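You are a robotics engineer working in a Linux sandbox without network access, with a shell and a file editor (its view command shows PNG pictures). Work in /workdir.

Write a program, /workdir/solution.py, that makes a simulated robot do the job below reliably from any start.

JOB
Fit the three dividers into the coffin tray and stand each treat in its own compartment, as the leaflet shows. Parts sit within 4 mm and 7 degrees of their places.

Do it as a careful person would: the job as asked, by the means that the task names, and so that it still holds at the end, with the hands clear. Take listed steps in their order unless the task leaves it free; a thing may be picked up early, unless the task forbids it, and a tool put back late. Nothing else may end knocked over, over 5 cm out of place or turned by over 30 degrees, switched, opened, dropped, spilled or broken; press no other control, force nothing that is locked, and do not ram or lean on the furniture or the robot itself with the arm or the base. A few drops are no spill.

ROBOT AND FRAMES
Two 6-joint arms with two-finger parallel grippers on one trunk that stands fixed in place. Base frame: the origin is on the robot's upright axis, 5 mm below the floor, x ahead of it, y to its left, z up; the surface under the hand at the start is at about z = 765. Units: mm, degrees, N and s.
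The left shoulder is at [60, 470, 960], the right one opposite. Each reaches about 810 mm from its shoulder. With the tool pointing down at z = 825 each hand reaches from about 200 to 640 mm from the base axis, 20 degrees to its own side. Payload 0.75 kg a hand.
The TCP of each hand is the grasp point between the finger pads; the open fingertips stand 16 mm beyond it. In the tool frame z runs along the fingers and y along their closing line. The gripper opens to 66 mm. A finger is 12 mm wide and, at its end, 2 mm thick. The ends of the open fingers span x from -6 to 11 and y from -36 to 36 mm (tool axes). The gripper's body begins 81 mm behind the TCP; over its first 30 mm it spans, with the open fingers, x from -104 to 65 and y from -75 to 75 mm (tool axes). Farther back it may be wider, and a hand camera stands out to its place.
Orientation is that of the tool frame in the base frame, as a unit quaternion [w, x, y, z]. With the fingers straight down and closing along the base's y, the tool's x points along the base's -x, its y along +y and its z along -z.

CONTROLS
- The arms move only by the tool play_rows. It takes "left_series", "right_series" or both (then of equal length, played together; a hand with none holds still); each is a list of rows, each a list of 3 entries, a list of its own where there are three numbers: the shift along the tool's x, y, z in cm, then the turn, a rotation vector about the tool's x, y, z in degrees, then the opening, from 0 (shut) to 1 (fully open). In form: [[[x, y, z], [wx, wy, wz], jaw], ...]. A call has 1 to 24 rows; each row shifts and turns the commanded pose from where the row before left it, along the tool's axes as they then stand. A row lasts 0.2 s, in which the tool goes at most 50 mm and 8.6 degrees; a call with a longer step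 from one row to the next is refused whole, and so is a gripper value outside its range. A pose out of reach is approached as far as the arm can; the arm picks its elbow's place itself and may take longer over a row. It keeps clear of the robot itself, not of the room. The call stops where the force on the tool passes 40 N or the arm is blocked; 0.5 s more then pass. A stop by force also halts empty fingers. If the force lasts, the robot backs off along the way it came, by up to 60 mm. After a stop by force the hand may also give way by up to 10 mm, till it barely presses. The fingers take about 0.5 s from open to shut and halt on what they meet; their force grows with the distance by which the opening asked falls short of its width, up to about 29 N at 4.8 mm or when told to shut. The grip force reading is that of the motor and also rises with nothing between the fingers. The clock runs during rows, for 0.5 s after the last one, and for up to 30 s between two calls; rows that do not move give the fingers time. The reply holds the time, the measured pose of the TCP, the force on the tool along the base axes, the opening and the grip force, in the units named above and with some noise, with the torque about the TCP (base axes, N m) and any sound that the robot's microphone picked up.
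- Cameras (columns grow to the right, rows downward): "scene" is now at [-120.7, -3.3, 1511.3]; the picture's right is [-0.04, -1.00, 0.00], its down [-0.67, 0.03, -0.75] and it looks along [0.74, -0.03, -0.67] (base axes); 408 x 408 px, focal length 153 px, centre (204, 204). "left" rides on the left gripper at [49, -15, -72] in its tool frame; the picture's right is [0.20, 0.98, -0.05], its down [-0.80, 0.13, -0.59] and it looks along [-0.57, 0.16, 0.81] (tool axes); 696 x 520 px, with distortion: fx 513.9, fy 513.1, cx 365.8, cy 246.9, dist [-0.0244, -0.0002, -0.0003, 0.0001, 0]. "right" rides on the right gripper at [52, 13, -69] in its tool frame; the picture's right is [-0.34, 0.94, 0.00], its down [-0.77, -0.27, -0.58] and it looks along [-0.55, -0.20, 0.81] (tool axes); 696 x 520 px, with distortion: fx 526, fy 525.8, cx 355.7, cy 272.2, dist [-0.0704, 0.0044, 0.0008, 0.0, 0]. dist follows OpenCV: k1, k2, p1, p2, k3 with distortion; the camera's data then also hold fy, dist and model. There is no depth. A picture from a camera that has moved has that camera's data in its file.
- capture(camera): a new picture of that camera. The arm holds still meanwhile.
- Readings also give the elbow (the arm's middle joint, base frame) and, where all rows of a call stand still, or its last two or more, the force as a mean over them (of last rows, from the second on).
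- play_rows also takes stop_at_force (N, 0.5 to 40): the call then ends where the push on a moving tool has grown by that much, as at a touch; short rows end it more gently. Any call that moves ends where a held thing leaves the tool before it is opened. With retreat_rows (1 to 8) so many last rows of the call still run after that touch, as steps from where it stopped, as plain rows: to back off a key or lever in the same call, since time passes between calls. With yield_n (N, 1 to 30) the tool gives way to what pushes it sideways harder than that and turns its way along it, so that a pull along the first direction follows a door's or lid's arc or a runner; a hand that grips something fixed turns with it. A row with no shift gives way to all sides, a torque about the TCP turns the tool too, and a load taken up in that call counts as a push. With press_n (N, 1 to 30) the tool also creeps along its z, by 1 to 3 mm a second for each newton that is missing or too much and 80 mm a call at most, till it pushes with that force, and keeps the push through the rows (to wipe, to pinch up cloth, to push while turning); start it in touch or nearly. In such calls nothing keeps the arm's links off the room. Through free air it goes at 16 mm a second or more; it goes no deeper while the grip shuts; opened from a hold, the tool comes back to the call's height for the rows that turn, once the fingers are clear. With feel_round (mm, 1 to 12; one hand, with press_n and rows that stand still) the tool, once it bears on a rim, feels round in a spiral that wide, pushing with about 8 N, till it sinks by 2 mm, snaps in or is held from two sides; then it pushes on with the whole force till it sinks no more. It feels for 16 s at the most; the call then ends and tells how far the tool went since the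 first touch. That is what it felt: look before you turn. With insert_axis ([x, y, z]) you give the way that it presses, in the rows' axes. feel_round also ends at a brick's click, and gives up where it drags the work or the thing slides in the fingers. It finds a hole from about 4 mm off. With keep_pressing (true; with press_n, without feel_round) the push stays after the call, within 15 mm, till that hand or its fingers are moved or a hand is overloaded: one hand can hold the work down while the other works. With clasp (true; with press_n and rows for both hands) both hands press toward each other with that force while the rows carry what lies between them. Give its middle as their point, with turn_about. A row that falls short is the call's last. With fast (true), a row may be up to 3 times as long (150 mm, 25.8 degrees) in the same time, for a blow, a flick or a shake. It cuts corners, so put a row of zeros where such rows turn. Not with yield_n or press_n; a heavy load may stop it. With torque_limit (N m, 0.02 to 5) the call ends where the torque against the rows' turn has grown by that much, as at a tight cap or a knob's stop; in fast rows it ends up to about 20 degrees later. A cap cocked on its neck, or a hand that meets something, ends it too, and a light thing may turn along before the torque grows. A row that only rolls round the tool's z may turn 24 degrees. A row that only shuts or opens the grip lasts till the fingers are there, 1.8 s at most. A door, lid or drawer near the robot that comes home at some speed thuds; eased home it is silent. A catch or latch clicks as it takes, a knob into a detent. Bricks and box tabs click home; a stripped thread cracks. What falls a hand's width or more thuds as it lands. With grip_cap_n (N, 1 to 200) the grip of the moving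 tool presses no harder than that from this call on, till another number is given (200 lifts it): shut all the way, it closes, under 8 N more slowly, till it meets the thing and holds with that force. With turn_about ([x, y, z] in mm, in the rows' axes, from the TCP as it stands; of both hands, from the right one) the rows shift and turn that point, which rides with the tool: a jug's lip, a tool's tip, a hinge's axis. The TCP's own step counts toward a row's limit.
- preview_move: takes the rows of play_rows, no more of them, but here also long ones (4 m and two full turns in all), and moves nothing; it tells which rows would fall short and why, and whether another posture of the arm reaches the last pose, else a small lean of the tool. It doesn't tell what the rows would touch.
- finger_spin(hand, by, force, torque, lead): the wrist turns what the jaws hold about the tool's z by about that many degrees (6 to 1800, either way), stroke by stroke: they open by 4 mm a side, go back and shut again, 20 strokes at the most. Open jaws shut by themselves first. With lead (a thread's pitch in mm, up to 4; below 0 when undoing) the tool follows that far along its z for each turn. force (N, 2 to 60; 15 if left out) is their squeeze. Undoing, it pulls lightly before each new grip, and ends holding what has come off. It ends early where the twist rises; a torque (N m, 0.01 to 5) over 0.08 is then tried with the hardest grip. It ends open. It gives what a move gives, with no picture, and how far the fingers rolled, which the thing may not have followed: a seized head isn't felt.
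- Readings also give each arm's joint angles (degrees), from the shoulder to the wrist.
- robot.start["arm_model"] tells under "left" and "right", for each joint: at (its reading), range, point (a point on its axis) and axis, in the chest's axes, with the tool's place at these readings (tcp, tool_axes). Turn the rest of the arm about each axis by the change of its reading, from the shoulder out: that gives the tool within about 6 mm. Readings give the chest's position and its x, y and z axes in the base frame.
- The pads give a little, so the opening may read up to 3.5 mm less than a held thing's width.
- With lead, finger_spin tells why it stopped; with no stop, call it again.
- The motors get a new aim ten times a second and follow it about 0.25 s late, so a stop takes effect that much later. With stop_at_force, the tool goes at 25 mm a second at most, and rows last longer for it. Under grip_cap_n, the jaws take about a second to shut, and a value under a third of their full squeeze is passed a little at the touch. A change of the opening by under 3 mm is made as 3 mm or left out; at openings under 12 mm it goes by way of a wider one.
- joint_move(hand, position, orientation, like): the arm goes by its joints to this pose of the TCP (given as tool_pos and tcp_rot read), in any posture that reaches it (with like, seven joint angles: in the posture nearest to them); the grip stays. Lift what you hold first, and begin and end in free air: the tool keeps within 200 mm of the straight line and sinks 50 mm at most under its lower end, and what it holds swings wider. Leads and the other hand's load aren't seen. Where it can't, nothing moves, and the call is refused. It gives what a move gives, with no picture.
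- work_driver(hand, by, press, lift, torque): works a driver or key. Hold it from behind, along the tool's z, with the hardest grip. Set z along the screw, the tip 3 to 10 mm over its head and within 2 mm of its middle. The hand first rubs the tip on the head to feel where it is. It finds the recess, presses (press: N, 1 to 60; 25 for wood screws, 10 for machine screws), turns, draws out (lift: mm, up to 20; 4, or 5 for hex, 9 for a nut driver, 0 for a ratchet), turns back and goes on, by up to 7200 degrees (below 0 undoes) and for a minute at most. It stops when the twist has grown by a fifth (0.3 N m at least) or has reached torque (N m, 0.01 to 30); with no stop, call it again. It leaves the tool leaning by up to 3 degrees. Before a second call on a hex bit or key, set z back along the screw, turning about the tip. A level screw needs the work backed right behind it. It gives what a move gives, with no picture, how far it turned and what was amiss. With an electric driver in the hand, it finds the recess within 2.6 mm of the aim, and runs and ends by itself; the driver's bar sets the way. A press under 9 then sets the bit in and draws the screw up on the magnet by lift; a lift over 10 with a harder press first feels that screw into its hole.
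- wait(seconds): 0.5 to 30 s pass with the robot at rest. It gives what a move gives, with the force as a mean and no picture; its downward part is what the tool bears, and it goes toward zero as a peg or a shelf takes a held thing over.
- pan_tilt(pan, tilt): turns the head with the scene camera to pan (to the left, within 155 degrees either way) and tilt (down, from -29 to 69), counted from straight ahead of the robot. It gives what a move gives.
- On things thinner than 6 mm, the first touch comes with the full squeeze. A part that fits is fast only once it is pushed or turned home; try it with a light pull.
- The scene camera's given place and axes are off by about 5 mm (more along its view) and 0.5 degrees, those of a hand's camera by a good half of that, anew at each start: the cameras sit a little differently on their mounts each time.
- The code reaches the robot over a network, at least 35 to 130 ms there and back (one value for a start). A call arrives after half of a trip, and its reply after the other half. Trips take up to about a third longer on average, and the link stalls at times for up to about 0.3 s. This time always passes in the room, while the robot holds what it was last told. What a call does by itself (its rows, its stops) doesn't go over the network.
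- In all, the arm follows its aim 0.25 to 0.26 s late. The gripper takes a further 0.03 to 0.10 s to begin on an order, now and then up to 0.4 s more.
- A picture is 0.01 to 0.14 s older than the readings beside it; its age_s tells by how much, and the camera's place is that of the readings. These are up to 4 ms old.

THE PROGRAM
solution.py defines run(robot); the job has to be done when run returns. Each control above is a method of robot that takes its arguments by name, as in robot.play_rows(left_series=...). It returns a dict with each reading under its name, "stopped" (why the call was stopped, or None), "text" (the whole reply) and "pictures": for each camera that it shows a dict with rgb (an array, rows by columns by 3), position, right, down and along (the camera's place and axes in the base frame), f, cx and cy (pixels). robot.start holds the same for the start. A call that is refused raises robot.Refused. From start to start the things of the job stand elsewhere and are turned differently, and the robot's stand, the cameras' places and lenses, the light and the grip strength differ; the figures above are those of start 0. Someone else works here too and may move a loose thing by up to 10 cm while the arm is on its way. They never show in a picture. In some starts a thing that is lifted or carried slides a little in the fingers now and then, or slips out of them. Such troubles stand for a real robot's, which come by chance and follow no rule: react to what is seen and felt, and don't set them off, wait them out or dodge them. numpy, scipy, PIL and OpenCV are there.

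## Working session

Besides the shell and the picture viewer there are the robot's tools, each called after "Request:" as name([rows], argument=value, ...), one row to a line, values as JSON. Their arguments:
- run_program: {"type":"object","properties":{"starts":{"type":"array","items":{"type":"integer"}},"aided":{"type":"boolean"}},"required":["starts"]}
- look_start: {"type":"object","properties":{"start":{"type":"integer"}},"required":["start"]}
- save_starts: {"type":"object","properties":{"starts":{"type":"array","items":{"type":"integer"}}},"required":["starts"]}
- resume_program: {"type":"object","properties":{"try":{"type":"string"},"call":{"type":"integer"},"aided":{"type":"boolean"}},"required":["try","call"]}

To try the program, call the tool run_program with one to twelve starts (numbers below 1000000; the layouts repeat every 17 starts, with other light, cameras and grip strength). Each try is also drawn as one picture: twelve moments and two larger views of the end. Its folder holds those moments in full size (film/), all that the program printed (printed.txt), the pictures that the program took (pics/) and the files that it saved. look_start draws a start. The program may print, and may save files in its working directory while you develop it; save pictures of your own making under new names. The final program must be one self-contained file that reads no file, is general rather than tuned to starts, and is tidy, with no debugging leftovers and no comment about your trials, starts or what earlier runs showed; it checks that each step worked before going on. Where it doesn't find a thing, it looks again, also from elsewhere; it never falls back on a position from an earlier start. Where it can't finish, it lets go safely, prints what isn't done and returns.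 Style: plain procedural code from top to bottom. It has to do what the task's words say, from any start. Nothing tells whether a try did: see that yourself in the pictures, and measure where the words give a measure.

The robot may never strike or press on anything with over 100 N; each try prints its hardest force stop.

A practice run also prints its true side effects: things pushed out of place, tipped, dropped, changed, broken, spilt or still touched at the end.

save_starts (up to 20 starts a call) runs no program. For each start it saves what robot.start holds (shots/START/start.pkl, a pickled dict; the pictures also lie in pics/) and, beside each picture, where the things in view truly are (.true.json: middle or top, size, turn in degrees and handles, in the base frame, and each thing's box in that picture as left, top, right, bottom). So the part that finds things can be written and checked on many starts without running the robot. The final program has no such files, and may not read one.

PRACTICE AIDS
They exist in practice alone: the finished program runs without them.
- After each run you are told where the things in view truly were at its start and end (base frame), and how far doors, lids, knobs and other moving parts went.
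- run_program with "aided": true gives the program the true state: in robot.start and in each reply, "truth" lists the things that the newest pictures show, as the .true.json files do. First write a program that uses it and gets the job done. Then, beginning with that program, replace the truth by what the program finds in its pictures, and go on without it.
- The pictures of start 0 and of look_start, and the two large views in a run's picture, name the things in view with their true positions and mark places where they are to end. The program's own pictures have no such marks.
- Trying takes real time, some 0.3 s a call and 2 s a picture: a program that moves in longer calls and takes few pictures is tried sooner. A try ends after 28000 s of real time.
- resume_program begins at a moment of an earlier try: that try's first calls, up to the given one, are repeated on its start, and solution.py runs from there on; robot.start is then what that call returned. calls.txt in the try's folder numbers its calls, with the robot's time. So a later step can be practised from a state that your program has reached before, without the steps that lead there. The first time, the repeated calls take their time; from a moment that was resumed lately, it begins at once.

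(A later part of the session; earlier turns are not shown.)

```bash
cd /workdir && cat src/00_head.py src/10_geometry.py src/20_shapes.py
```

```text
"""Fits three dividers into the coffin tray and stands a treat in each compartment.

The scene camera gives a rough map. The hand cameras match the edges of known shapes, and one
Kalman filter keeps the places of the things together with the errors of arms and cameras.
Lengths are mm and angles radians, unless a name or a comment says degrees.
"""
from itertools import product

import cv2
import numpy as np
from numpy.linalg import inv, norm
from scipy.spatial import ConvexHull
from scipy.spatial.transform import Rotation

DEG = np.pi / 180
HANDS = ("left", "right")
OTHER = {"left": "right", "right": "left"}
FULL_GAP = 66.0
TOOL_DOWN = np.diag([-1.0, 1.0, -1.0])
PAD = np.array([2.7, 0.0, 11.0])  # middle of the finger pads in the tool frame

# Shapes at nominal size; their common scale is measured. A thing's frame is in the middle of its
# foot. The tray's x runs from its head to its foot, a divider's x along its length.
TRAY_OUTLINE = np.array([[-134.5, -54.6], [-64.9, -82.1], [134.5, -46.1],
                         [134.5, 46.1], [-64.9, 82.1], [-134.5, 54.6]])
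WALL, FLOOR, RIM = 9.7, 9.05, 32.25
SLOT_WIDTH = 6.0
SLOT_END = {"long divider": 74.4, "short divider": 57.7}
HALF_LENGTH = {"long divider": 73.5, "short divider": 56.9, "middle divider": 86.0}
THICKNESS, HEIGHT, NOTCH = 4.95, 29.6, 15.4
DIVIDERS = tuple(HALF_LENGTH)

# A treat is a stack of convex lobes, each a profile of (radius, height) turned about z.
LOBES = {
    "marshmallow": [[(13.5, 0), (15.3, 1), (16, 3), (16.7, 29), (16.6, 33), (15.6, 35), (13.5, 35.9)]],
    "ghost": [[(15, 0), (17.2, 2), (18, 5.5), (17.3, 9.5), (15.3, 13)],
              [(15, 14), (16, 17), (16.3, 20), (15.7, 23), (14, 26)],
              [(13.6, 27), (14.3, 31), (14.1, 35), (12.6, 39), (9.5, 42), (5, 44.5)],
              [(5, 44), (1.2, 49.8)]],
    "brownie": [[(15, 0), (16.5, 1), (17, 3), (18.1, 25), (17.7, 27.5), (16, 29.2), (10, 29.8)]],
    "cupcake": [[(14.5, 0), (15.2, 1), (18, 21)],
                [(17, 21), (18.7, 24.5), (17.5, 27.5), (12.8, 35), (6, 44), (2.5, 46.8)]],
    "pumpkin": [[(11.3, 0), (14.5, 2.5), (17.7, 8), (19.1, 15), (18.8, 21), (16.8, 27), (13, 31.3), (8, 33)],
                [(3.1, 32.5), (2.5, 39.8)]],
}
TREATS = tuple(LOBES)
ROUGHNESS = {"marshmallow": 0.5, "ghost": 0.5, "brownie": 0.5, "cupcake": 1.3, "pumpkin": 0.7}
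GRIP_WIDTH = {"marshmallow": 33, "ghost": 30, "brownie": 37, "cupcake": 37, "pumpkin": 38}
GRIP_HEIGHT = {"marshmallow": 24, "ghost": 29, "brownie": 21, "cupcake": 23, "pumpkin": 18}
FACE = np.array([[-5.0, -13.3, 34.2], [5.0, -13.3, 34.2], [0, -14.0, 27.7]])  # the ghost's eyes and mouth

# Bounds of each thing's tints under neutral light.
WOOD = (0.05, -0.9, 3.7), (0.6, -0.2, 6)
COLOURS = {"marshmallow": ((-0.35, -0.75, 4.2), (0, -0.2, 6)), "ghost": ((-0.08, -0.18, 4.0), (0.1, 0.06, 6)),
           "brownie": ((0.06, -0.25, 3.2), (0.35, 0.02, 5)), "cupcake": ((0.15, 0.4, 3.2), (0.6, 1.1, 6)),
           "pumpkin": ((0.25, -2.5, 3.5), (1.2, -0.5, 6))}
TOP_TINT = {"marshmallow": 0.22, "brownie": 0.11, "pumpkin": 0.27}  # their tops are less red or green than this

# The leaflet: its steps, and each part's x, y and turn in the tray's frame.
STEPS = (("long divider", "short divider"), ("middle divider",),
         ("ghost", "marshmallow"), ("cupcake", "brownie"), ("pumpkin",))
PLACES = {"long divider": (-51.8, 0, 90 * DEG), "short divider": (39.9, 0, 90 * DEG),
          "middle divider": (-35.8, 0, 0), "ghost": (-86.4, 29.6, 0),
          "marshmallow": (-86.4, -29.6, 0), "cupcake": (-4.9, 30.6, 0),
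          "brownie": (-4.9, -30.6, 0), "pumpkin": (84.2, 0, 0)}
PARTS = sum(STEPS, ())
THINGS = ("tray",) + PARTS
SEARCH_ORDER = sorted(THINGS, key=lambda name: name == "ghost")  # white on white is hardest to see

SOFT_GRIP = 3.5  # N, well under what dents a treat
SLANT = 10 * DEG  # of a cross divider that feels for its slots
PULL = 40.0  # how far the tray may be drawn toward the robot

W = {}  # all that is known about the robot and the room; filled by begin()


# ---------------------------------------------------------------- geometry

def frame(x=0.0, y=0.0, z=0.0, rx=0.0, ry=0.0, rz=0.0):
    """A 4 x 4 pose from a shift and a rotation vector."""
    pose = np.eye(4)
    pose[:3, :3] = cv2.Rodrigues(np.array([rx, ry, rz], float))[0]
    pose[:3, 3] = x, y, z
    return pose


def unframe(pose):
    return np.r_[pose[:3, 3], Rotation.from_matrix(pose[:3, :3]).as_rotvec()]


def apply(pose, points):
    return np.asarray(points, float) @ pose[:3, :3].T + pose[:3, 3]


def wrap(angle):
    return (angle + np.pi) % (2 * np.pi) - np.pi


def heading(pose):
    return np.arctan2(pose[1, 0], pose[0, 0])


def tilt(pose):
    return np.arccos(np.clip(pose[2, 2], -1, 1))


def tool_pose(position, azimuth, lean):
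    """Fingers down, then leaning so that they point toward the azimuth."""
    pose = frame(*position, rz=azimuth) @ frame(ry=-lean)
    pose[:3, :3] = pose[:3, :3] @ TOOL_DOWN
    return pose


def project(picture, points):
    """Pixels of points that are given in the camera's frame."""
    depth = np.maximum(points[..., 2], 1)
    x = np.clip(points[..., 0] / depth, -1.5, 1.5)
    y = np.clip(points[..., 1] / depth, -1.5, 1.5)
    k1, k2, p1, p2, k3 = (float(k) for k in picture.get("dist", np.zeros(5)))
    r = x * x + y * y
    gain = 1 + r * (k1 + r * (k2 + r * k3))
    u = picture["f"] * (x * gain + 2 * p1 * x * y + p2 * (r + 2 * x * x))
    v = picture.get("fy", picture["f"]) * (y * gain + p1 * (r + 2 * y * y) + 2 * p2 * x * y)
    return np.stack([u + picture["cx"] - 0.5, v + picture["cy"] - 0.5], -1)


def given_camera(picture):
    pose = frame(*picture["position"])
    axes = np.array([picture["right"], picture["down"], picture["along"]]).T
    pose[:3, :3] = Rotation.from_matrix(axes).as_matrix()
    return pose


def box(xs, ys, zs):
    return np.array([[x, y, z] for x in xs for y in ys for z in zs], float)


def disc(radius, step, zs):
    """A grid of points within the radius of the z axis."""
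    steps = np.arange(-(radius // step), radius // step + 1) * step
    points = box(steps, steps, zs)
    return points[norm(points[:, :2], axis=1) <= radius]


def solid(points):
    """The bounding planes of the convex hull of the points."""
    return np.unique(ConvexHull(points).equations.round(5), axis=0)


def placed(solids, pose, size=1.0):
    back = inv(pose)
    return [planes * [1, 1, 1, size] @ back for planes in solids]


def hidden(points, eye, solids, grow=-0.15):
    """Which of the points the solids hide from the eye."""
    covered = np.zeros(len(points), bool)
    for planes in solids:
        rate = (eye - points) @ planes[:, :3].T
        rate[np.abs(rate) < 1e-9] = 1e-9
        cross = (grow - planes[:, 3] - points @ planes[:, :3].T) / rate
        enter = np.where(rate < 0, cross, 0).max(1).clip(0)
        covered |= enter < np.where(rate > 0, cross, 1).min(1).clip(None, 1)
    return covered


def gaps(points, solids):
    """Each point's distance from the nearest solid, below zero inside it."""
    if not solids:
        return np.full(len(points), 1e3)
    planes = np.vstack(solids)
    starts = np.cumsum([0] + [len(s) for s in solids[:-1]])
    return np.maximum.reduceat(planes[:, :3] @ points.T + planes[:, 3:], starts).min(0)


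# ---------------------------------------------------------------- kinematics

# The range in which each joint works well: not stretched out, not folded against the body.
LIMITS = np.array([[-120, -40, 26, -110, 12, -166], [120, 69, 142, 110, 122, 166]]) * DEG


def forward(hand, q):
    ahead, up, forearm, wrist = W["links"]
    return (frame(*W["shoulder"][hand], rz=q[0]) @ frame(ry=q[1]) @ frame(ahead, 0, up, ry=q[2])
            @ frame(z=forearm, rz=q[3]) @ frame(ry=q[4]) @ frame(z=wrist, rz=q[5]))


def inverse(hand, pose):
    """Joint angles with the elbow up; out of reach, those of the stretched arm."""
    ahead, up, forearm, wrist = W["links"]
    upper, crook = np.hypot(ahead, up), np.arctan2(ahead, up)
    to = pose[:3, 3] - wrist * pose[:3, 2] - W["shoulder"][hand]
    far = np.clip(norm(to), 50, upper + forearm - 1e-6)
    waist = np.arctan2(to[1], to[0])
    inner = np.arccos((upper ** 2 + far ** 2 - forearm ** 2) / (2 * upper * far))
    shoulder = np.arctan2(norm(to[:2]), to[2]) - inner - crook
    elbow = np.arccos((far ** 2 - upper ** 2 - forearm ** 2) / (2 * upper * forearm)) + crook
    rest = frame(ry=-shoulder - elbow) @ frame(rz=-waist) @ pose
    return np.array([waist, shoulder, elbow, np.arctan2(rest[1, 2], rest[0, 2]), tilt(rest),
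                     np.arctan2(rest[2, 1], -rest[2, 0])])


def joint_room(hand, pose):
    """Degrees that the tightest joint has to spare at this pose, below zero out of reach."""
    q = inverse(hand, pose) - W["x"][AT[hand, "joints"]]
    return min((q - LIMITS[0]).min(), (LIMITS[1] - q).min()) / DEG


# ---------------------------------------------------------------- shapes

def sample_edges(segments, density=3.0):
    """Points along the segments, with their directions and their segments' numbers."""
    points, directions, numbers = [], [], []
    for number, (a, b) in enumerate(np.array(segments, float)):
        length = norm(b - a)
        count = max(2, int(density * np.sqrt(length)))
        points.append(a + np.outer(np.arange(1, count + 1) / (count + 1), b - a))
        directions.append(np.tile((b - a) / length, (count, 1)))
        numbers += [number] * count
    return np.vstack(points), np.vstack(directions), np.array(numbers)


def tray_shape():
    outer = TRAY_OUTLINE
    along = np.roll(outer, -1, 0) - outer
    inward = np.c_[-along[:, 1], along[:, 0]] / norm(along, axis=1)[:, None]
    inner = np.array([outer[i] + np.linalg.solve([inward[i - 1], inward[i]], [WALL, WALL])
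                      for i in range(6)])
    segments, solids = [], [solid([[*p, z] for p in outer for z in (0, FLOOR)])]
    for i in range(6):
        for ring, z in ((outer, 0), (outer, RIM), (inner, RIM), (inner, FLOOR)):
            segments.append(([*ring[i - 1], z], [*ring[i], z]))
        segments.append(([*outer[i], 0], [*outer[i], RIM]))
        wall = (outer[i - 1], outer[i], inner[i - 1], inner[i])
        solids.append(solid([[*p, z] for p in wall for z in (0, RIM)]))
    for name, end in SLOT_END.items():
        cheeks = PLACES[name][0] + np.array([-0.5, 0.5]) * SLOT_WIDTH
        for side in (-1, 1):
            segments.append([[x, side * end, RIM] for x in cheeks])
            for x in cheeks:
                y = side * np.interp(x, inner[[4, 3], 0], inner[[4, 3], 1])
                segments += [([x, y, RIM], [x, side * end, RIM]), ([x, y, RIM], [x, y, FLOOR])]
    edges = sample_edges(segments)
    return {"edges": edges, "solids": solids, "cloud": edges[0][::6], "middle": np.array([0, 0, RIM / 2]),
            "core": np.c_[inner, np.full(6, RIM / 2)]}


def divider_shape(name):
    half, side, cut, bevel = HALF_LENGTH[name], THICKNESS / 2, SLOT_WIDTH / 2, 1.5
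    notch = [(-cut - bevel, 0), (-cut, bevel), (-cut, NOTCH), (cut, NOTCH), (cut, bevel), (cut + bevel, 0)]
    below, above = [], [(-x, HEIGHT - z) for x, z in notch]
    if name == "middle divider":
        below = [(PLACES[cross][0] - PLACES[name][0] + x, z) for cross in SLOT_END for x, z in notch]
        above = []
    outline = ([(-half, bevel), (bevel - half, 0)] + below
               + [(half - bevel, 0), (half, bevel), (half, HEIGHT)] + above + [(-half, HEIGHT)])
    segments = []
    for (x, z), (x2, z2) in zip(outline, outline[1:] + outline[:1]):
        if np.hypot(x2 - x, z2 - z) > 3:
            segments += [([x, y, z], [x2, y, z2]) for y in (-side, side)]
        if z == HEIGHT:
            segments.append(([x, -side, z], [x, side, z]))
    return {"edges": sample_edges(segments),
            "solids": [solid(box((-half, half), (-side, side), (0, HEIGHT)))],
            "cloud": box(np.linspace(-half, half, 15), (0,), (0, HEIGHT / 2, HEIGHT)),
            "middle": np.array([0, 0, HEIGHT / 2]), "core": box(np.linspace(8 - half, half - 8, 4), (0,), (8, 24))}


def revolve(profile, count):
    turn = np.arange(count) * 2 * np.pi / count
    return np.array([[r * np.cos(a), r * np.sin(a), z] for r, z in profile for a in turn])


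def treat_shape(name):
    profile = [point for lobe in LOBES[name] for point in lobe]
    return {"lobes": [revolve(lobe, 60) for lobe in LOBES[name]],
            "solids": [solid(revolve(profile, 10))], "cloud": revolve(profile, 8),
            "middle": np.array([0, 0, profile[-1][1] / 2]), "core": revolve([(8, 0.65 * profile[-1][1])], 6)}


def silhouette(lobes, rims, eye):
    """Points, directions and arc numbers of a treat's outline as seen from the eye, and of these rims."""
    sight = -eye / norm(eye)
    across = np.linalg.svd(sight[None])[2][1:]

    def flat(points):
        return (1000 * (points - eye) @ across.T / ((points - eye) @ sight)[:, None]).astype("f4")

    rings = [lobe[cv2.convexHull(flat(lobe), returnPoints=False)[:, 0]] for lobe in lobes]
    points, directions = [], []
    for number, ring in enumerate(rings + rims):
        loop = np.vstack([ring, ring[:1]])
        way = np.r_[0, np.cumsum(norm(np.diff(flat(loop), axis=0), axis=1))] * norm(eye) / 1000
        marks = np.arange(0.5, way[-1], 1.2)
        on = np.stack([np.interp(marks, way, c) for c in loop.T], -1)
        along = np.diff(loop, axis=0)[np.searchsorted(way, marks) - 1]
        others = [flat(other) for other in rings if other is not ring and number < len(rings)]
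        free = [all(cv2.pointPolygonTest(o, p.tolist(), False) < 0 for o in others) for p in flat(on)]
        points.append(on[free])
        directions.append((along / norm(along, axis=1)[:, None])[free])
    points = np.vstack(points)
    return points, np.vstack(directions), np.arange(len(points)) // 15


def visible_edges(name, eye):
    shape = SHAPES[name]
    if name in TREATS:
        sole = [revolve(LOBES[name][0][:1], 60)] if name == "pumpkin" and eye[2] < -0.2 * norm(eye) else []
        return silhouette(shape["lobes"], sole, eye)
    seen = ~hidden(shape["edges"][0], eye, shape["solids"])
    return tuple(part[seen] for part in shape["edges"])


def fingertip_edges(gap):
    """The outline of the fingertips as their own hand's camera sees it."""
    lines = np.array([[(-2.16, 0.1, 16), (-10.64, 2.43, -8)], [(-2.16, 0.1, 16), (7.59, 0.1, 16)],
                      [(7.59, 2.62, 16), (12.52, 12.9, -8)]]) + [0, gap / 2, 0]
    return sample_edges(np.vstack([lines, lines * [1, -1, 1]]), 5.0)


def finger_section(gap, back):
    """Corners of one finger's cross-section, so far back from its tip."""
    flare = min(back, 58)
    return box((-3.5 - 0.36 * flare, 8.3 + 0.28 * flare),
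               (gap / 2 + 0.08 * flare, gap / 2 + 2.5 + 0.37 * flare), (16 - back,))


def hand_parts(hand, gap):
    """Corners of the hand's convex parts: two fingers, camera, rail, housing and wrist."""
    finger = np.vstack([finger_section(gap, back) for back in (0, 58, 97)])
    camera = apply(W["bracket"][hand], box((-11, 11), (-11, 11), (-22, 0)))
    return [finger, finger * [1, -1, 1], camera, box((-22, 22), (-75, 75), (-112, -81)),
            box((-106, -30), (-26, 26), (-160, -98)), box((-40, 36), (-36, 36), (-230, -112))]


def hand_shape(hand, gap):
    """The hand's solids, and points on its surface that are densest at the fingertips."""
    key = (hand, round(gap))
    if key not in W["hand shapes"]:
        parts = hand_parts(hand, gap)
        finger = np.vstack([finger_section(gap, back) for back in (0, 4, 8, 12, 16, 20, 25, 31, 38, 47, 58, 75)])
        finger = np.vstack([finger, (finger[1::4] + finger[3::4]) / 2])
        body = [np.unique(((p[:, None] + p) / 2).reshape(-1, 3).round(2), axis=0) for p in parts[2:]]
        W["hand shapes"][key] = [solid(p) for p in parts], np.vstack([finger, finger * [1, -1, 1]] + body)
    return W["hand shapes"][key]


def hand_solids(hand):
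    return placed(hand_shape(hand, W["gap"][hand])[0], where(hand))


SHAPES = {"tray": tray_shape(), **{name: divider_shape(name) for name in DIVIDERS},
          **{name: treat_shape(name) for name in TREATS}}
```

```bash
cd /workdir && cat src/75_search.py src/80_job.py
```

```text
# ---------------------------------------------------------------- looking round

def nearest_hand(point):
    """The empty hand whose shoulder is nearest to the point."""
    return min((hand for hand in HANDS if not held_by(hand)),
               key=lambda hand: norm(point[:2] - W["shoulder"][hand][:2]))


def search_at(spot, names, radius=125, turns=(0, -40, 40)):
    """Looks at a spot from several sides. Gives those of the named things that it finds there."""
    hand, points = nearest_hand(spot), disc(0.8 * radius, 0.35 * radius, (20,)) + [*spot[:2], table_z()]
    park(OTHER[hand])
    views = [go_and_look(hand, points, azimuth=bearing(hand, spot) + turn * DEG)[0][0] for turn in turns]
    return [name for name in names if (name == "tray" or "tray" not in W["lost"]) and hunt(views, name, spot, radius)]


def search_round(spot, names):
    return search_at(spot, names, 155, (-20, 20, -70, 70))


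def overview(pan=0):
    """A picture of the table from the scene camera, with the hands out of the way."""
    for hand in HANDS:
        park(hand)
    W["robot"].pan_tilt(pan=pan, tilt=50)
    return W["robot"].capture(camera="scene")["pictures"]["scene"]


def table_spots(start):
    """Spots that cover the table within reach, the nearest to the start first."""
    spots = box(np.arange(330, 700, 140), np.arange(-450, 601, 150), (0,))
    spots = spots[spots[:, 0] < np.interp(spots[:, 1], *W["skyline"]) + 110]
    return sorted(spots, key=lambda spot: norm(spot[:2] - start[:2]))


def find_tray(picture):
    for spot in patches(top_view(picture)[0], 130, 68, (450, 0)):
        W["skyline"][1][:] = spot[0]
        if search_at(spot, ["tray"], 90, (0,)) or search_at(spot, ["tray"], 130):
            note_skyline()
            hand = OTHER[nearest_hand(spot)]
            park(OTHER[hand])
            go_and_look(hand, cloud("tray"), "tray")
            return True
    return False


def survey():
    """Finds the tray and all parts. False if something isn't to be found."""
    for hand in HANDS:
        if not find_own_fingers(prepare(W["lens"][hand], hand)):
            park(hand)
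            find_own_fingers(take(hand))
    for pan in (0, 15, -15):
        picture = overview(pan)
        if find_tray(picture):
            break
    else:
        return False
    for group, hints in zip((DIVIDERS, TREATS), read_map(picture)):
        spots = hints + table_spots(hints[0])
        for attempt in range(len(spots)):
            known = [middle(name)[:2] for name in group if name in W["on"]]
            missing = [name for name in SEARCH_ORDER if name in group and name not in W["on"]]
            if not missing:
                break
            if known and attempt in (1, 3):
                search_round(np.mean(known, 0), missing)
            else:
                search_at(spots.pop(0), missing)
        else:
            return False
        W["stores"].append(np.median(known, 0))
    W["tray homes"].append(middle("tray"))
    note_bare_cloth(picture, 70)
    note_skyline()
    W["searching"] = False
    return True


def recover(needed="tray"):
    """Searches for what was missed, near where it was. True if the tray and the needed part are known.

    For these two the search goes on all over the table.
    """
    searches, tray = dict.fromkeys(SEARCH_ORDER, 0), middle("tray")
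    while due := [name for name in searches if name in W["lost"]
                  and searches[name] < (25 if name in ("tray", needed) else 1)]:
        last, count = middle(due[0]), searches[due[0]]
        spots = [last, last] + table_spots(last)
        W["searching"] = True
        (search_round if count == 1 else search_at)(spots[count % len(spots)], due)
        W["searching"] = False
        searches[due[0]] += 1
    if norm(middle("tray") - tray) > 25:
        W["tray homes"].append(middle("tray"))
        W["reach checked"] = False
    if any(searches.values()):
        note_bare_cloth(overview(), 130)
        note_skyline()
    return not W["lost"] & {"tray", needed}


def neighbours(name):
    return [other for other in PARTS if other != name and W["on"][other] == "table"
            and norm(middle(other) - middle(name)) < 170]


def review(name):
    """Looks over a part and its neighbours, and finds again what has been moved."""
    if not W["lost"] & {"tray", name}:
        group, hand = [name] + neighbours(name), nearest_hand(middle(name))
        park(OTHER[hand])
        go_and_look(hand, np.vstack([cloud(each)[::4] for each in group]), *group)
    return recover(name)


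# ---------------------------------------------------------------- handling

def holding(hand):
    """Whether the fingers are still about as far apart as their load is wide."""
    wide = width(held_by(hand), present_grip(hand))
    return 0.45 * wide < W["gap"][hand] < wide + 8


def let_go(hand, gap):
    """Takes the push off, so that the hand stays where it is, and opens the fingers."""
    follow(hand, [where(hand)] * 2)
    set_jaw(hand, gap, rows=3)


def withdraw(hand):
    """Draws the fingers up and away from what they have let go, and opens them fully."""
    near = raised(hand, where(hand) @ frame(z=-15), where(hand)[2, 3] + 38)
    away = raised(hand, near @ frame(z=-30), near[2, 3] + 36)
    glide(hand, waypoints(hand, where(hand), near, 5) + waypoints(hand, near, away, 8))
    set_jaw(hand, FULL_GAP)


def reach_for(hand, name, grip, gap, also=()):
    """Brings the fingers round a thing. False if it, or one of the others, isn't as it was."""
    planned = where(name) @ grip
    travel(hand, frame(z=12) @ planned @ frame(x=14, z=-50))
    set_jaw(hand, FULL_GAP)
    if False in look([hand], name, *also)[1].values() or apart(where(name) @ grip, planned) > 12:
        return False
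    move(hand, frame(z=8) @ where(name) @ grip @ frame(z=-24))
    if look([hand], name)[1][name] is False or apart(where(name) @ grip, planned) > 16:
        return False
    set_jaw(hand, gap)
    return settle(hand, where(name) @ grip, 1.5) and apart(where(hand), where(name) @ grip) < 4


def pull_tray(hand, grip, shift):
    """Pinches a wall of the tray and slides the tray over the cloth. False if it found no hold."""
    park(OTHER[hand])
    reached = reach_for(hand, "tray", grip, 30)
    if reached:
        set_jaw(hand, 0, rows=4, grip_cap_n=200)
        start, tray = where(hand), where("tray")
        press(hand, frame(*shift) @ start, shift / norm(shift))
        let_go(hand, 30)
        put("tray", "table", frame(*(where(hand) - start)[:2, 3]) @ tray, doubt(5, 0, 0, 3))
    else:
        W["mishaps"][hand].append(where("tray") @ grip)
    withdraw(hand)
    go_and_look(hand, cloud("tray"), "tray")
    return reached


def note_grip(hand, name):
    """Lets a part's estimate ride on the hand, squared up between the pads that have shut on it."""
    in_hand = inv(where(hand)) @ where(name)
    pad = apply(inv(in_hand), PAD)
    if name in TREATS:
        in_hand[1, 3] -= apply(in_hand, pad * [0, 0, 1])[1]
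        spread = doubt(1, 1, 1.5, 0) if upright(name) else doubt(2, 2, 6, 0)
    elif edgewise(inv(in_hand)):
        spread = doubt(3, 3, 4, 4)
    else:
        normal = in_hand[:3, 1] * np.sign(in_hand[1, 1])
        in_hand = frame(*PAD, *np.cross(normal, [0, 1, 0])) @ frame(*-PAD) @ in_hand
        in_hand[1, 3] -= apply(in_hand, pad * [1, 0, 1])[1]
        spread = np.array([3, 0.3, 1.5, 0.8 * DEG, 1.5 * DEG, 0.6 * DEG])
    put(name, hand, where(hand) @ in_hand, spread)


def pick(hand, name, grip, also):
    """Takes a part and lifts it a little. True if it is then in the hand."""
    room = clearance(hand, where(name) @ grip, width(name, grip), surroundings(but=[name]))
    if not reach_for(hand, name, grip, width(name, grip) + np.clip(room, 8, 16), also):
        W["mishaps"][hand].append(where(name) @ grip)
        withdraw(hand)
        return False
    if name in DIVIDERS and edgewise(grip):
        press(hand, where(name) @ grip @ frame(z=9), 0.5 * where(hand)[:3, 2])
    set_jaw(hand, 0, rows=4, grip_cap_n=SOFT_GRIP if name in TREATS else 200)
    note_grip(hand, name)
    return move(hand, raised(hand, where(hand), where(hand)[2, 3] + 25)) and holding(hand) or still_held(hand)


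def still_held(hand):
    """Shuts the fingers to feel for their load. If it is gone, notes that and takes the hand away."""
    set_jaw(hand, 0, rows=6)
    if holding(hand):
        return True
    name = held_by(hand)
    put(name, "table", frame(*where(name)[:2, 3], table_z() + 5, rz=heading(where(name))), doubt(8, 4, 0, 0))
    W["lost"].add(name)
    withdraw(hand)
    return False


def hand_over(hand, name):
    """Passes a divider that is held by its edges to the other hand, which takes it by its faces."""
    other = OTHER[hand]
    for _ in range(4):
        meeting = plan_meeting(hand, name)
        if meeting is None:
            break
        pose, grip = meeting
        if travel(hand, tool_for(hand, pose)) and holding(hand):
            look([hand], name)
            if reach_for(other, name, grip, 30) and set_jaw(other, 0, rows=4, grip_cap_n=200):
                if 0.45 * width(name) < W["gap"][other] < width(name) + 3:
                    note_grip(other, name)
            spare = OTHER[W["on"][name]]
            let_go(spare, 46)
            move(spare, where(spare) @ frame(z=-60))
            park(spare)
            if spare == hand:
                return True
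        W["mishaps"][other].append(pose @ grip)
        if not still_held(hand):
            return False
    put_away(hand, name)
    return False


def watch(hand, name):
    """Both cameras look at a part, first that of the other hand. True if they see it."""
    return bool(look((OTHER[hand], hand), name)[1][name])


def corners(hand, name, pose):
    """Looks how far a held divider's two lower corners are from their seat: along, aside and up."""
    loosen("tray", doubt(1.5, 0, 0, 0.7))
    loosen(name, np.array([1, 0.1, 1, 0.4 * DEG, 2 * DEG, 0.3 * DEG]))
    watch(hand, name)
    ends = box(np.array([-1, 1]) * HALF_LENGTH[name] * scale(), (0,), (0,))
    return (apply(inv(where("tray") @ pose) @ where(name), ends) - ends).T


def above(hand, pose, up, aside=0.0, roll=0.0):
    """The tool pose that holds the load so far from this pose in the tray."""
    return tool_for(hand, where("tray") @ pose @ frame(0, aside, up, rx=roll))


def nudging_side(hand, goal):
    """The side from which nudges push the tray back home, unless the arm has too little room there."""
    sides = (-1, 1) if way_home() @ goal[:3, 1] > 0 else (1, -1)
    return max(sides, key=lambda side: min(15, joint_room(hand, tool_for(hand, goal @ frame(rx=side * SLANT)))))


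def thread(hand, name, pose, mouth):
    """Lowers a divider onto the mouth of its slots, at that height, and nudges it till it sinks in.

    A cross divider comes down to one side and slanted, so that its lower edge hooks the slots.
    """
    nudges = 0
    for _ in range(16):
        if nudges == 0:
            side = nudging_side(hand, where("tray") @ pose @ frame(z=mouth))
            slant = side * np.array([2.0, SLANT]) * (name in SLOT_END)
            if not (settle(hand, above(hand, pose, mouth + 7, *slant), 1.5, 2) and watch(hand, name)
                    and workable(hand, where("tray") @ pose @ frame(z=4))
                    and settle(hand, above(hand, pose, mouth + 3, *slant), 1.0)
                    and press(hand, above(hand, pose, mouth - 2.5, *slant), (0, 0, -0.1))):
                return False
        along, aside, up = corners(hand, name, pose @ frame(z=mouth))
        if up.max() < -1.8:
            return True
        nudges += 1
        if name not in SLOT_END:
            side = np.clip(aside.mean() / 2, -0.6, 0.6)
        short = np.sign(side) * aside
        passed = short.min() < -1.8 or (short.max() < -0.9 and up.min() > -0.8)
        if nudges > 6 or passed or short.max() > 5 or abs(along[0]) > 2.8:
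            nudges = 0
            continue
        stuck = np.clip(short + 0.3, 0.1, 1) * np.where(up > -1.8, 1, 0.3)
        point = apply(inv(where(hand)) @ where(name), [HALF_LENGTH[name] * (stuck[1] - stuck[0]) / stuck.sum(), 0, 0])
        force = [np.clip(0.2 * (up[0] - up[1]) - 0.6 * along[0], -1, 1), -side * (0.7 + 0.6 * nudges), -0.2 * nudges]
        goal = above(hand, pose, min(up.mean(), 0) + mouth - 4, -0.5 * side, slant[1])
        if not press(hand, goal, (where("tray") @ pose)[:3, :3] @ force, point, 9):
            break
    return False


def insert(hand, name, pose):
    """Threads a divider into its slots and pushes it home.

    The middle divider first takes the cross dividers into its own notches, and then enters theirs.
    """
    mouths = scale() * np.array([RIM - FLOOR] if name in SLOT_END else [HEIGHT, HEIGHT - NOTCH])
    if not all(thread(hand, name, pose, mouth) for mouth in mouths):
        return False
    for up, push in ((mouths[-1] - 13, 0.5), (-2, 1.5), (-2, 3.5), (-2, 6)):
        pressed = press(hand, above(hand, pose, up), (0, 0, -push))
        heights = corners(hand, name, pose)[2]
        if heights.max() < 1.2 or np.ptp(heights) > 14 or not (pressed and workable(hand, where("tray") @ pose)):
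            break
    return heights.max() < 14


def lower(hand, name, onto, pose):
    """Stands the load on the tray's floor or on the table, anew if it comes down beside its place."""
    def at(up):
        return tool_for(hand, frame(z=up) @ where(onto) @ pose)

    if not (settle(hand, at(30), 2, 2) and settle(hand, at(5), 1.5, 2)):
        return False
    watch(hand, name)
    drift = np.zeros(2)
    for allowed in (1.2, 1.4, 1.7, np.inf) if onto == "tray" else (np.inf,):
        if not (settle(hand, frame(*-drift) @ at(3), 1.0) and press(hand, frame(*-drift) @ at(-1), (0, 0, -0.4), rows=3)):
            return False
        miss = (where(hand) - at(0))[:2, 3]
        if norm(miss) < allowed:
            return True
        drift += 0.5 * miss


def release(hand, name, onto, pose):
    """Lets go of the load, which is at about that pose, and looks whether it stays there."""
    now, wide = inv(where(onto)) @ where(name), width(name, present_grip(hand))
    if name in DIVIDERS and onto == "tray":
        spread = doubt(0.6, 0.7 + abs(now[2, 3] - pose[2, 3]), 1, 0.3)
    else:
        off = apply(now - pose, SHAPES[name]["middle"] * scale())
        pose = frame(*off[:2]) @ pose @ frame(rz=heading(inv(pose) @ now))
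        spread = doubt(1.5, 0.4, 0.5, name in DIVIDERS) if upright(name) else doubt(4, 4, 6, 4 * (name in DIVIDERS))
    put(name, onto, where(onto) @ pose, spread)
    W["votes"]["ghost"] *= 0.2 if name == "ghost" else 1
    room = clearance(hand, where(hand), wide, surroundings(but=[name]))
    let_go(hand, wide + np.clip(1.6 * room, 6, 14))
    withdraw(hand)
    if not watch(hand, name):
        W["lost"].add(name)


def deliver(hand, name, onto=None, pose=None):
    """Carries the load to its destination, under the other hand's camera, and leaves it there."""
    for attempt in range(6):
        if attempt > 0 or onto is None or not workable(hand, where(onto) @ pose):
            seats = [seat(name) @ frame(rz=turn * DEG) for turn in like_turns(name) if attempt < 3]
            onto, pose = other_destination(hand, name, seats)
            if onto is None:
                break
        goal = tool_for(hand, where(onto) @ pose)
        if travel(hand, raised(hand, goal, goal[2, 3] + 42)) and holding(hand):
            points = np.vstack([cloud(name), apply(where(onto) @ pose, SHAPES[name]["cloud"] * scale())])
            go_to_view(OTHER[hand], points, [name], lean=20 * DEG)
            watch(hand, name)
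            if "tray" not in W["lost"] and workable(hand, where(onto) @ pose):
                slotted = name in DIVIDERS and onto == "tray"
                if insert(hand, name, pose) if slotted else lower(hand, name, onto, pose):
                    return release(hand, name, onto, pose)
                W["mishaps"][hand].append(goal)
                move(hand, raised(hand, where(hand), goal[2, 3] + 42), 5)
        if not still_held(hand):
            return
        if "tray" in W["lost"] and not recover():
            break
    put_away(hand, name)


def put_away(hand, name):
    """Lowers the load as it hangs till it rests on something, and lets go."""
    solids = surroundings(but=[name])[0]
    drop = next(drop for drop in range(0, 600, 2) if gaps(cloud(name) - [0, 0, drop], solids).min() < 0)
    press(hand, frame(z=-drop) @ where(hand), (0, 0, -0.4))
    release(hand, name, "table", inv(where("table")) @ where(name))
    W["lost"].add(name)


# ---------------------------------------------------------------- the job

def misfit(name):
    """How far a part is from its place, as a share of what is allowed."""
    if W["on"].get(name) != "tray" or name in W["lost"]:
        return np.inf
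    off = inv(where("tray") @ seat(name)) @ where(name)
    turned = min(abs(wrap(heading(off) - turn * DEG)) for turn in like_turns(name))
    if name in TREATS and name != "ghost":
        turned = 0
    return max(norm(off[:3, 3]) / 4, max(turned, tilt(off)) / (7 * DEG))


def bring(name):
    """Moves a part, by way of the table or the other hand if need be, till it sits in its place."""
    for attempt in range(12):
        if misfit(name) < 0.65 or not review(name) or misfit(name) < 0.65 + 0.03 * attempt:
            break
        pull = plan_pull()
        W["reach checked"] = pull is None or pull_tray(*pull)
        if pull:
            continue
        plan, fallen = plan_move(name), not upright(name)
        if plan is None:
            break
        _, hand, grip, onto, pose = plan
        park(OTHER[hand])
        if not pick(hand, name, grip, neighbours(name) if attempt < 2 else ()):
            continue
        if onto not in HANDS:
            deliver(hand, name, onto, pose)
        elif hand_over(hand, name):
            deliver(onto, name)
        if fallen and name in TREATS:
            W["lost"].add(name)  # only a new search tells for sure which way up it is now
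    return misfit(name) < 1


def inspect():
    """Looks over the tray with both hands and gives the parts that aren't in their places."""
    seen = {name: False for name in PARTS}
    for hand in HANDS:
        park(OTHER[hand])
        for name in PARTS:
            loosen(name, doubt(1, 0.3, 0.3, 0) if name in TREATS else doubt(0.2, 0.7, 0.3, 0))
        now = go_and_look(hand, cloud("tray"), *THINGS, lean=-10 * DEG)[1]
        seen = {name: seen[name] or now[name] for name in seen}
    W["lost"] = {name for name in PARTS if not seen[name]}
    return [name for name in PARTS if misfit(name) > 0.85]


def do_job():
    if not survey():
        return
    for step in STEPS:
        left_over = [name for name in step if not bring(name)]
        if not all(bring(name) for name in left_over):
            return
    for name in inspect():
        bring(name)


def run(robot):
    begin(robot)
    try:
        do_job()
    except robot.Refused as refusal:
        print("The robot refused a call:", refusal)
    for hand in HANDS:
        if held_by(hand):
            put_away(hand, held_by(hand))
        park(hand)
    undone = [name for name in PARTS if misfit(name) > 1]
    print("Not in place: " + ", ".join(undone) if undone else "All dividers and treats are in place.")
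```

```bash
cd /workdir && cat src/30_estimate.py src/40_vision.py
```

```text
# ---------------------------------------------------------------- the estimate

# The filter's state: table height and scale, then six numbers for each of these.
BLOCKS = [(hand, part) for hand in HANDS for part in ("joints", "mount", "flex")] + list(THINGS)
AT = {block: slice(2 + 6 * i, 8 + 6 * i) for i, block in enumerate(BLOCKS)}
FLEX = np.array([0.8, 0.8, 0.8, 0.2 * DEG, 0.2 * DEG, 0.2 * DEG])


def doubt(sideways, up, tipped, turned):
    """Standard deviations of a pose, from mm and degrees."""
    return np.array([sideways, sideways, up, tipped * DEG, tipped * DEG, turned * DEG])


def loosen(block, spread):
    W["P"][AT[block], AT[block]] += np.diag(spread ** 2)


def scale():
    return W["x"][1]


def table_z():
    return W["x"][0]


def where(name, x=None):
    """The true pose of the table, a hand's tool or a thing."""
    x = W["x"] if x is None else x
    if name == "table":
        return frame(z=x[0])
    if name in HANDS:
        return forward(name, W["q"][name] + x[AT[name, "joints"]]) @ frame(*x[AT[name, "flex"]])
    return where(W["on"][name], x) @ W["base"][name] @ frame(*x[AT[name]])


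def camera(hand, x=None):
    x = W["x"] if x is None else x
    return where(hand, x) @ W["bracket"][hand] @ frame(*x[AT[hand, "mount"]])


def middle(name):
    return apply(where(name), SHAPES[name]["middle"] * scale())


def upright(name):
    return tilt(where(name)) < 20 * DEG


def put(name, carrier, pose, spread):
    """Begins a thing's estimate anew, riding on the table, the tray or a hand."""
    W["base"][name] = inv(where(carrier)) @ pose
    W["on"][name] = carrier
    W["x"][AT[name]] = 0
    W["P"][AT[name], :] = 0
    W["P"][:, AT[name]] = 0
    loosen(name, spread)


def snapshot():
    return {key: W[key].copy() for key in ("x", "P", "q", "on", "base")}


def restore(state):
    W.update({key: value.copy() for key, value in state.items()})


def turn_estimate(name, angle):
    """Turns a thing's frame about its own axis, with all that is known of it."""
    change = np.eye(len(W["x"]))
    change[AT[name], AT[name]] = np.kron(np.eye(2), frame(rz=-angle)[:3, :3])
    W["base"][name] = W["base"][name] @ frame(rz=angle)
    W["x"], W["P"] = change @ W["x"], change @ W["P"] @ change.T


def held_by(hand):
    return next((name for name, carrier in W["on"].items() if carrier == hand), None)


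def thing_solids(but=()):
    return [planes for name in W["on"] if name not in but
            for planes in placed(SHAPES[name]["solids"], where(name), scale())]


def cloud(name):
    return apply(where(name), SHAPES[name]["cloud"] * scale())


def over_tray(points):
    """Whether any of the points lies within the tray's outline."""
    return gaps(apply(inv(where("tray")), points) * [1, 1, 0] / scale() + [0, 0, 3], SHAPES["tray"]["solids"]).min() < 0


def note_joints(hand, read_pose):
    """Takes a new reading; the farther the arm went, the less is known of how it flexes."""
    q = inverse(hand, read_pose)
    way = np.abs(q - W["q"][hand]).max()
    if way > 0.15 * DEG:
        keep = 0.93 * np.exp(-way / (40 * DEG))
        block = AT[hand, "flex"]
        W["x"][block] *= keep
        W["P"][block, :] *= keep
        W["P"][:, block] *= keep
        loosen((hand, "flex"), FLEX * np.sqrt(1 - keep ** 2))
    W["q"][hand] = q


def expected(hand, name):
    """A nominal shape's pose before the hand's camera, and how it depends on the state."""
    def before_camera(x):
        pose = inv(camera(hand, x)) @ where(name, x)
        if name != hand:
            pose[:3, 3] /= x[1]
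        return pose

    x = W["x"]
    pose = before_camera(x)
    back = inv(pose)
    slopes = np.zeros((6, len(x)))
    chain = (hand, name, W["on"].get(name))
    blocks = [AT[b] for b in BLOCKS if b in chain or b[0] in chain]
    for i in np.r_[tuple([slice(0, 2)] + blocks)]:
        nudged = x.copy()
        nudged[i] += 1e-5
        change = back @ before_camera(nudged)
        slopes[:, i] = np.r_[change[:3, 3], change[2, 1], change[0, 2], change[1, 0]] / 1e-5
    return pose, slopes


def fuse(slopes, prior, fit):
    """The Kalman update for a shape that was fitted under this prior."""
    cross = W["P"] @ slopes.T
    W["x"] += cross @ np.linalg.solve(prior, fit["shift"])
    W["P"] -= cross @ np.linalg.solve(np.eye(6) + fit["information"] @ prior, fit["information"]) @ cross.T
    W["P"] = (W["P"] + W["P"].T) / 2


# ---------------------------------------------------------------- matching edges

RADII = (24, 12, 6, 3, 1.5)  # px by which the levels of the edge maps forgive a miss
UNSEEN = 90  # an edge map's value where the picture tells nothing
FIT_NOISE = np.diag(doubt(0.1, 0.1, 0.05, 0.05) ** 2)


def finger_mask(picture, hand):
    """The pixels that the hand's own fingers cover."""
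    mask = np.zeros(picture["rgb"].shape[:2], "u1")
    share = np.linspace(0, 1, 30)[:, None, None, None]
    for finger in hand_parts(hand, W["gap"][hand])[:2]:
        corners = apply(inv(camera(hand)) @ where(hand), finger)
        points = (corners[:, None] * share + corners * (1 - share)).reshape(-1, 3)
        points = points[np.abs(points[:, :2]).max(1) < 1.45 * points[:, 2]]
        cv2.fillConvexPoly(mask, cv2.convexHull(project(picture, points).astype("i4")), 1)
    return cv2.dilate(mask, np.ones((11, 11), "u1")) > 0


def prepare(picture, hand):
    """A view: the picture with its gradients and, for twelve directions, maps of sharp edges."""
    image = cv2.GaussianBlur(np.log(np.asarray(picture["rgb"], "f4") + 40), (0, 0), 0.8)
    gx, gy = cv2.Scharr(image, -1, 1, 0) / 32, cv2.Scharr(image, -1, 0, 1) / 32
    mean = np.full((1, 3), 1 / 3, "f4")
    xx, xy, yy = (cv2.GaussianBlur(cv2.transform(g, mean), (0, 0), 0.7) for g in (gx * gx, gx * gy, gy * gy))
    turns = [(float(np.cos(a)), float(np.sin(a))) for a in np.arange(12) * np.pi / 12]
    slope = [np.sqrt(np.maximum(xx * c * c + xy * 2 * c * s + yy * s * s, 0)) for c, s in turns]
    maps = np.zeros((len(RADII), 12) + xx.shape, "u1")
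    for k in range(12):
        ground = np.maximum(cv2.GaussianBlur(slope[k], (0, 0), 3), 2 * slope[k - 6])
        ridge = np.maximum(slope[k] - ground - 0.002, 0)
        ridge = (255 * ridge / (ridge + 0.008)).astype("u1")
        for level, radius in enumerate(RADII):
            size = int(radius / 2) * 2 + 1
            maps[level, k] = cv2.blur(cv2.dilate(ridge, np.ones((size, size), "u1")), (size, size))
    return dict(picture, hand=hand, q=W["q"][hand], gx=gx, gy=gy, maps=maps, mask=finger_mask(picture, hand))


def pixel_index(view, uv):
    """Rows and columns of these pixels, and which of them show the room."""
    rows, columns = view["mask"].shape
    u, v = np.rint(uv[..., 0]).astype(int), np.rint(uv[..., 1]).astype(int)
    row, column = v.clip(4, rows - 5), u.clip(4, columns - 5)
    return row, column, (row == v) & (column == u) & ~view["mask"][row, column]


def edge_support(view, level, uv, normal):
    """From 0 to 1, how much of an edge with that normal lies at each pixel."""
    row, column, shown = pixel_index(view, uv)
    direction = np.rint(np.arctan2(normal[..., 1], normal[..., 0]) * 12 / np.pi).astype(int) % 12
    return np.where(shown, view["maps"][level][direction, row, column], UNSEEN) / 255


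def linearise(view, pose, points, directions):
    """Pixels and normals of edge points, and their motion along the normals with the pose."""
    uv = project(view, apply(pose, points))
    along = project(view, apply(pose, points + 0.1 * directions)) - uv
    normal = np.c_[-along[:, 1], along[:, 0]] / (norm(along, axis=1)[:, None] + 1e-9)
    moved = [project(view, apply(pose @ frame(*step), points)) - uv for step in 1e-4 * np.eye(6)]
    return uv, normal, np.stack([(m * normal).sum(1) for m in moved], -1) / 1e-4


def search(view, pose, prior, points, directions, finest):
    """The change of pose that lays the edges best on the picture's, by ever finer sampling."""
    uv, normal, motion = linearise(view, pose, points, directions)
    spread = np.sqrt(((motion @ prior) * motion).sum(1))
    size = np.array(view["mask"].shape[::-1])
    near = (np.abs(uv - size / 2) < size / 2 + spread[:, None]).all(1)
    keep = np.flatnonzero(near & ((spread > 10) | pixel_index(view, uv)[2]))
    if len(keep) < 8:
        return np.zeros(6)
    keep = keep[::1 + len(keep) // 300]
    points, normal, motion = points[keep].astype("f4"), normal[keep], motion[keep]
    first = min(sum(radius > 1.2 * np.median(spread[keep]) for radius in RADII), finest - 1)
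    firmness, random = inv(prior), W["random"]
    count = 3000 if first < 2 else 1000
    tries = random.standard_normal((count, 6)) @ np.linalg.cholesky(prior).T
    tries *= np.linspace(0, 1.6, count)[:, None]
    for level in np.repeat(np.arange(first, finest + 1), 3):
        turns = (pose[:3, :3] @ Rotation.from_rotvec(tries[:, 3:]).as_matrix()).astype("f4")
        seen = points @ turns.transpose(0, 2, 1) + apply(pose, tries[:, :3]).astype("f4")[:, None]
        score = edge_support(view, level, project(view, seen), normal).mean(1) * min(len(points), 150)
        best = tries[np.argsort(0.5 * ((tries @ firmness) * tries).sum(1) - score)[:40]]
        step = np.linalg.cholesky(inv(2 * firmness + motion.T @ motion * 6 / len(points) / RADII[level] ** 2))
        tries = np.vstack([best, np.repeat(best, 10, 0) + random.standard_normal((400, 6)) @ step.T])
    return best[0]


def nearest_edges(view, uv, normal, reach):
    """How far along each normal the picture's edge lies, and how clear it is."""
    way = np.arange(-reach - 1, reach + 1.01, 0.5)
    along = np.c_[normal[:, 1], -normal[:, 0]]
    slope = 0
    for aside in (-1.5, 0, 1.5):
        at = ((uv + aside * along)[:, None] + way[:, None] * normal[:, None]).astype("f4")
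        slope = slope + cv2.remap(view["gx"], at, None, cv2.INTER_CUBIC) * normal[:, None, :1]
        slope = slope + cv2.remap(view["gy"], at, None, cv2.INTER_CUBIC) * normal[:, None, 1:]
    slope = np.sqrt((slope ** 2).mean(2)) / 3
    way, before, here, after = way[2:-2], slope[:, 1:-3], slope[:, 2:-2], slope[:, 3:-1]
    merit = ((here >= before) & (here > after)) * here / (here + 0.02) * np.exp(-(way / reach) ** 2)
    pick = np.arange(len(uv)), merit.argmax(1)
    before, here, after = before[pick], here[pick], after[pick]
    fine = (0.25 * (before - after) / np.minimum(before - 2 * here + after, -1e-9)).clip(-0.5, 0.5)
    return way[pick[1]] + fine, (merit[pick] > 0) * here ** 2 / (here ** 2 + 0.015 ** 2)


def fit_edges(view, pose, prior, edges_from, roughness=0.0):
    """Fits a shape whose visible edges edges_from(pose) gives. None if too little is in view."""
    slack = max(1.0, roughness * view["f"] / norm(pose[:3, 3]))
    points, directions, _ = edges_from(pose)
    if len(points) < 12:
        return None
    shift = search(view, pose, prior, points, directions, 4 if slack < 1.5 else 3)
    points, directions, numbers = edges_from(pose @ frame(*shift))
    firmness = inv(prior)
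    for reach in np.array([4, 3, 2, 2]) * slack:
        uv, normal, motion = linearise(view, pose @ frame(*shift), points, directions)
        shown = pixel_index(view, uv)[2]
        if shown.sum() < 12:
            return None
        motion, edge = motion[shown], numbers[shown]
        offset, clear = nearest_edges(view, uv[shown], normal[shown], reach)
        step = np.zeros(6)
        for _ in range(4):
            weight = clear / (1 + ((offset - motion @ step) / (0.35 * reach)) ** 2) ** 2
            weight /= slack ** 2 * (0.4 ** 2 + 0.3 ** 2 * np.bincount(edge, weight)[edge])
            information = motion.T @ (motion * weight[:, None])
            step = np.linalg.solve(information + firmness, motion.T @ (weight * offset) - firmness @ shift)
        shift = unframe(frame(*shift) @ frame(*step))
    good = (np.abs(offset - motion @ step) < 1.2 * slack) & (clear > 0.25)
    return {"shift": shift, "information": information, "quality": good.mean(), "good": good,
            "points": points[shown], "uv": uv[shown]}


def screens_for(view, name):
    """The solids that may hide a thing, in the camera's frame."""
    return placed(thing_solids({name, *W["lost"]}) + hand_solids(OTHER[view["hand"]]), inv(camera(view["hand"])))


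def squashing(name):
    """The map that squashes a soft treat's shape as the fingers that hold it do."""
    hand = W["on"][name]
    if name not in TREATS or name == "ghost" or hand not in HANDS:
        return np.eye(4)
    axes = inv(where(name)) @ where(hand)
    axes[:3, 3] = SHAPES[name]["middle"]
    return axes @ np.diag([1, np.clip((W["gap"][hand] + 1.2) / width(name), 0.7, 1), 1, 1]) @ inv(axes)


def fit_thing(view, name):
    """Fits a thing near its estimate, and updates the estimate if the fit is good."""
    def edges_from(at):
        points, directions, numbers = visible_edges(name, inv(at @ squash)[:3, 3])
        points = apply(squash, points)
        seen = ~hidden(apply(at, points) * scale(), np.zeros(3), screens, -0.4)
        return points[seen], directions[seen] @ squash[:3, :3].T, numbers[seen]

    screens, squash = screens_for(view, name), squashing(name)
    pose, slopes = expected(view["hand"], name)
    prior = slopes @ W["P"] @ slopes.T + FIT_NOISE
    fit = fit_edges(view, pose, prior, edges_from, ROUGHNESS.get(name, 0.0))
    if fit is None or len(fit["good"]) < 30:
        return None
    if fit["quality"] > 0.6:
        fuse(slopes, prior, fit)
    return fit


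def fit_views(views, name):
    """Fits a thing in these views; tells for each edge point in sight whether it was seen."""
    fits = [fit_thing(view, name) for view in views]
    return np.array([good for fit in fits if fit for good in fit["good"]])


def allow_slide(name, way, turn):
    """Widens a held part's estimate by a slide between the pads, in mm and degrees."""
    tool = inv(where(name)) @ where(W["on"][name]) @ frame(*PAD)
    x, y, z, pad = tool[:3].T
    slides = np.array([np.r_[way * x, 0, 0, 0], np.r_[way * z, 0, 0, 0], turn * DEG * np.r_[np.cross(pad, y), y]])
    W["P"][AT[name], AT[name]] += slides.T @ slides


def track(views, name):
    """Updates a thing from the views. True if it was seen, False if missed, None if unclear."""
    before, held = snapshot(), W["on"][name] in HANDS
    good = fit_views(views, name)
    if len(good) == 0:
        return None
    for enough, leeway in ((0.75, 1), (0.5 * held, 3)):
        if good.mean() >= enough or (name in DIVIDERS and W["on"][name] == "tray"):
            break
        steady = snapshot()
        restore(before)
        if held:
            allow_slide(name, 5 * leeway, 8 * leeway)
        else:
            loosen(name, doubt(6, 0, 0, 4 * (name not in TREATS)) if upright(name) else doubt(5, 5, 5, 5))
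        again = fit_views(views, name)
        if len(again) > 50 and again.mean() > max(0.7, good.mean() + 0.15):
            good = again
        else:
            restore(steady)
    if good.mean() > 0.6:
        return True
    return False if good.mean() < 0.45 and len(good) > 60 else None


def face_votes(view, pose, turns, screens):
    """How much the dark marks on the ghost speak for each of these turns of it."""
    gray = cv2.GaussianBlur(np.mean(view["rgb"], 2, dtype="f4"), (0, 0), 0.8) + 5
    pixels_per_mm = view["f"] / norm(pose[:3, 3])
    size = int(3 * pixels_per_mm) * 2 + 1
    spots = 1 - gray / cv2.morphologyEx(gray, cv2.MORPH_CLOSE, np.ones((size, size), "u1"))
    spots = cv2.GaussianBlur(spots, (0, 0), pixels_per_mm)
    marks = np.vstack([apply(frame(rz=turn), FACE * scale()) for turn in turns])
    sight = inv(pose)[:3, 3] - marks
    facing = (sight * marks)[:, :2].sum(1) / norm(sight, axis=1) / norm(marks[:, :2], axis=1)
    row, column, shown = pixel_index(view, project(view, apply(pose, marks)))
    shown &= ~hidden(apply(pose, marks), np.zeros(3), screens, 1)
    votes = np.clip(2 * facing - 0.3, 0, 1) * (spots[row, column] - 0.17) - 0.002 * facing
    return (votes * shown).reshape(len(turns), -1).sum(1)


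def notch_votes(view, pose, turns, screens):
    """How much the notches of the middle divider speak for each of these turns of it."""
    votes = []
    for turn in turns:
        at = pose @ frame(rz=turn)
        eye = inv(at)[:3, 3]
        points, directions, _ = visible_edges("middle divider", eye / scale())
        notch = (np.abs(points[:, 0]) < HALF_LENGTH["middle divider"] - 3) & (np.abs(points[:, 2] - 10) < 9)
        uv, normal, _ = linearise(view, at, points * scale(), directions)
        notch &= pixel_index(view, uv)[2] & ~hidden(apply(at, points * scale()), np.zeros(3), screens)
        votes.append(np.sum((edge_support(view, 3, uv, normal) - 0.3)[notch]) * (eye[1] / norm(eye)) ** 2)
    return np.array(votes)


def read_turn(view, name):
    """Turns the estimate of the ghost or the middle divider the way that its marks have shown."""
    if name == "ghost" and not upright(name):
        return
    votes = W["votes"][name]
    turns = np.linspace(0, 2 * np.pi, len(votes), endpoint=False)
    count = face_votes if name == "ghost" else notch_votes
    votes = votes + count(view, inv(camera(view["hand"])) @ where(name), turns, screens_for(view, name))
    turn_estimate(name, turns[votes.argmax()])
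    W["votes"][name] = np.roll(votes, -votes.argmax())


def take(hand):
    picture = W["robot"].capture(camera=hand)["pictures"][hand]
    note_joints(hand, given_camera(picture) @ inv(W["bracket"][hand]))
    return prepare(picture, hand)


def look(hands, *names):
    """Takes pictures and updates the tray and the named things. Gives the views and what was seen."""
    views = [take(hand) for hand in hands]
    seen = {name: track(views, name) for name in dict.fromkeys(("tray",) + names) if name in W["on"]}
    W["lost"] |= {name for name in seen if seen[name] is False and W["on"][name] not in HANDS}
    W["lost"] -= {name for name in seen if seen[name]}
    for view, name in product(views, W["votes"]):
        if seen.get(name):
            read_turn(view, name)
    return views, seen


def find_own_fingers(view):
    """Measures how the camera sits on its hand, by the open fingertips."""
    hand = view["hand"]
    pose, slopes = expected(hand, hand)
    prior = slopes @ W["P"] @ slopes.T + np.diag(doubt(0.3, 0.4, 0.15, 0.15) ** 2)
    unmasked = dict(view, mask=np.zeros_like(view["mask"]))
    fit = fit_edges(unmasked, pose, prior, lambda _: fingertip_edges(FULL_GAP))
    if fit is None or fit["quality"] < 0.8:
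        return False
    fuse(slopes, prior, fit)
    return True
```

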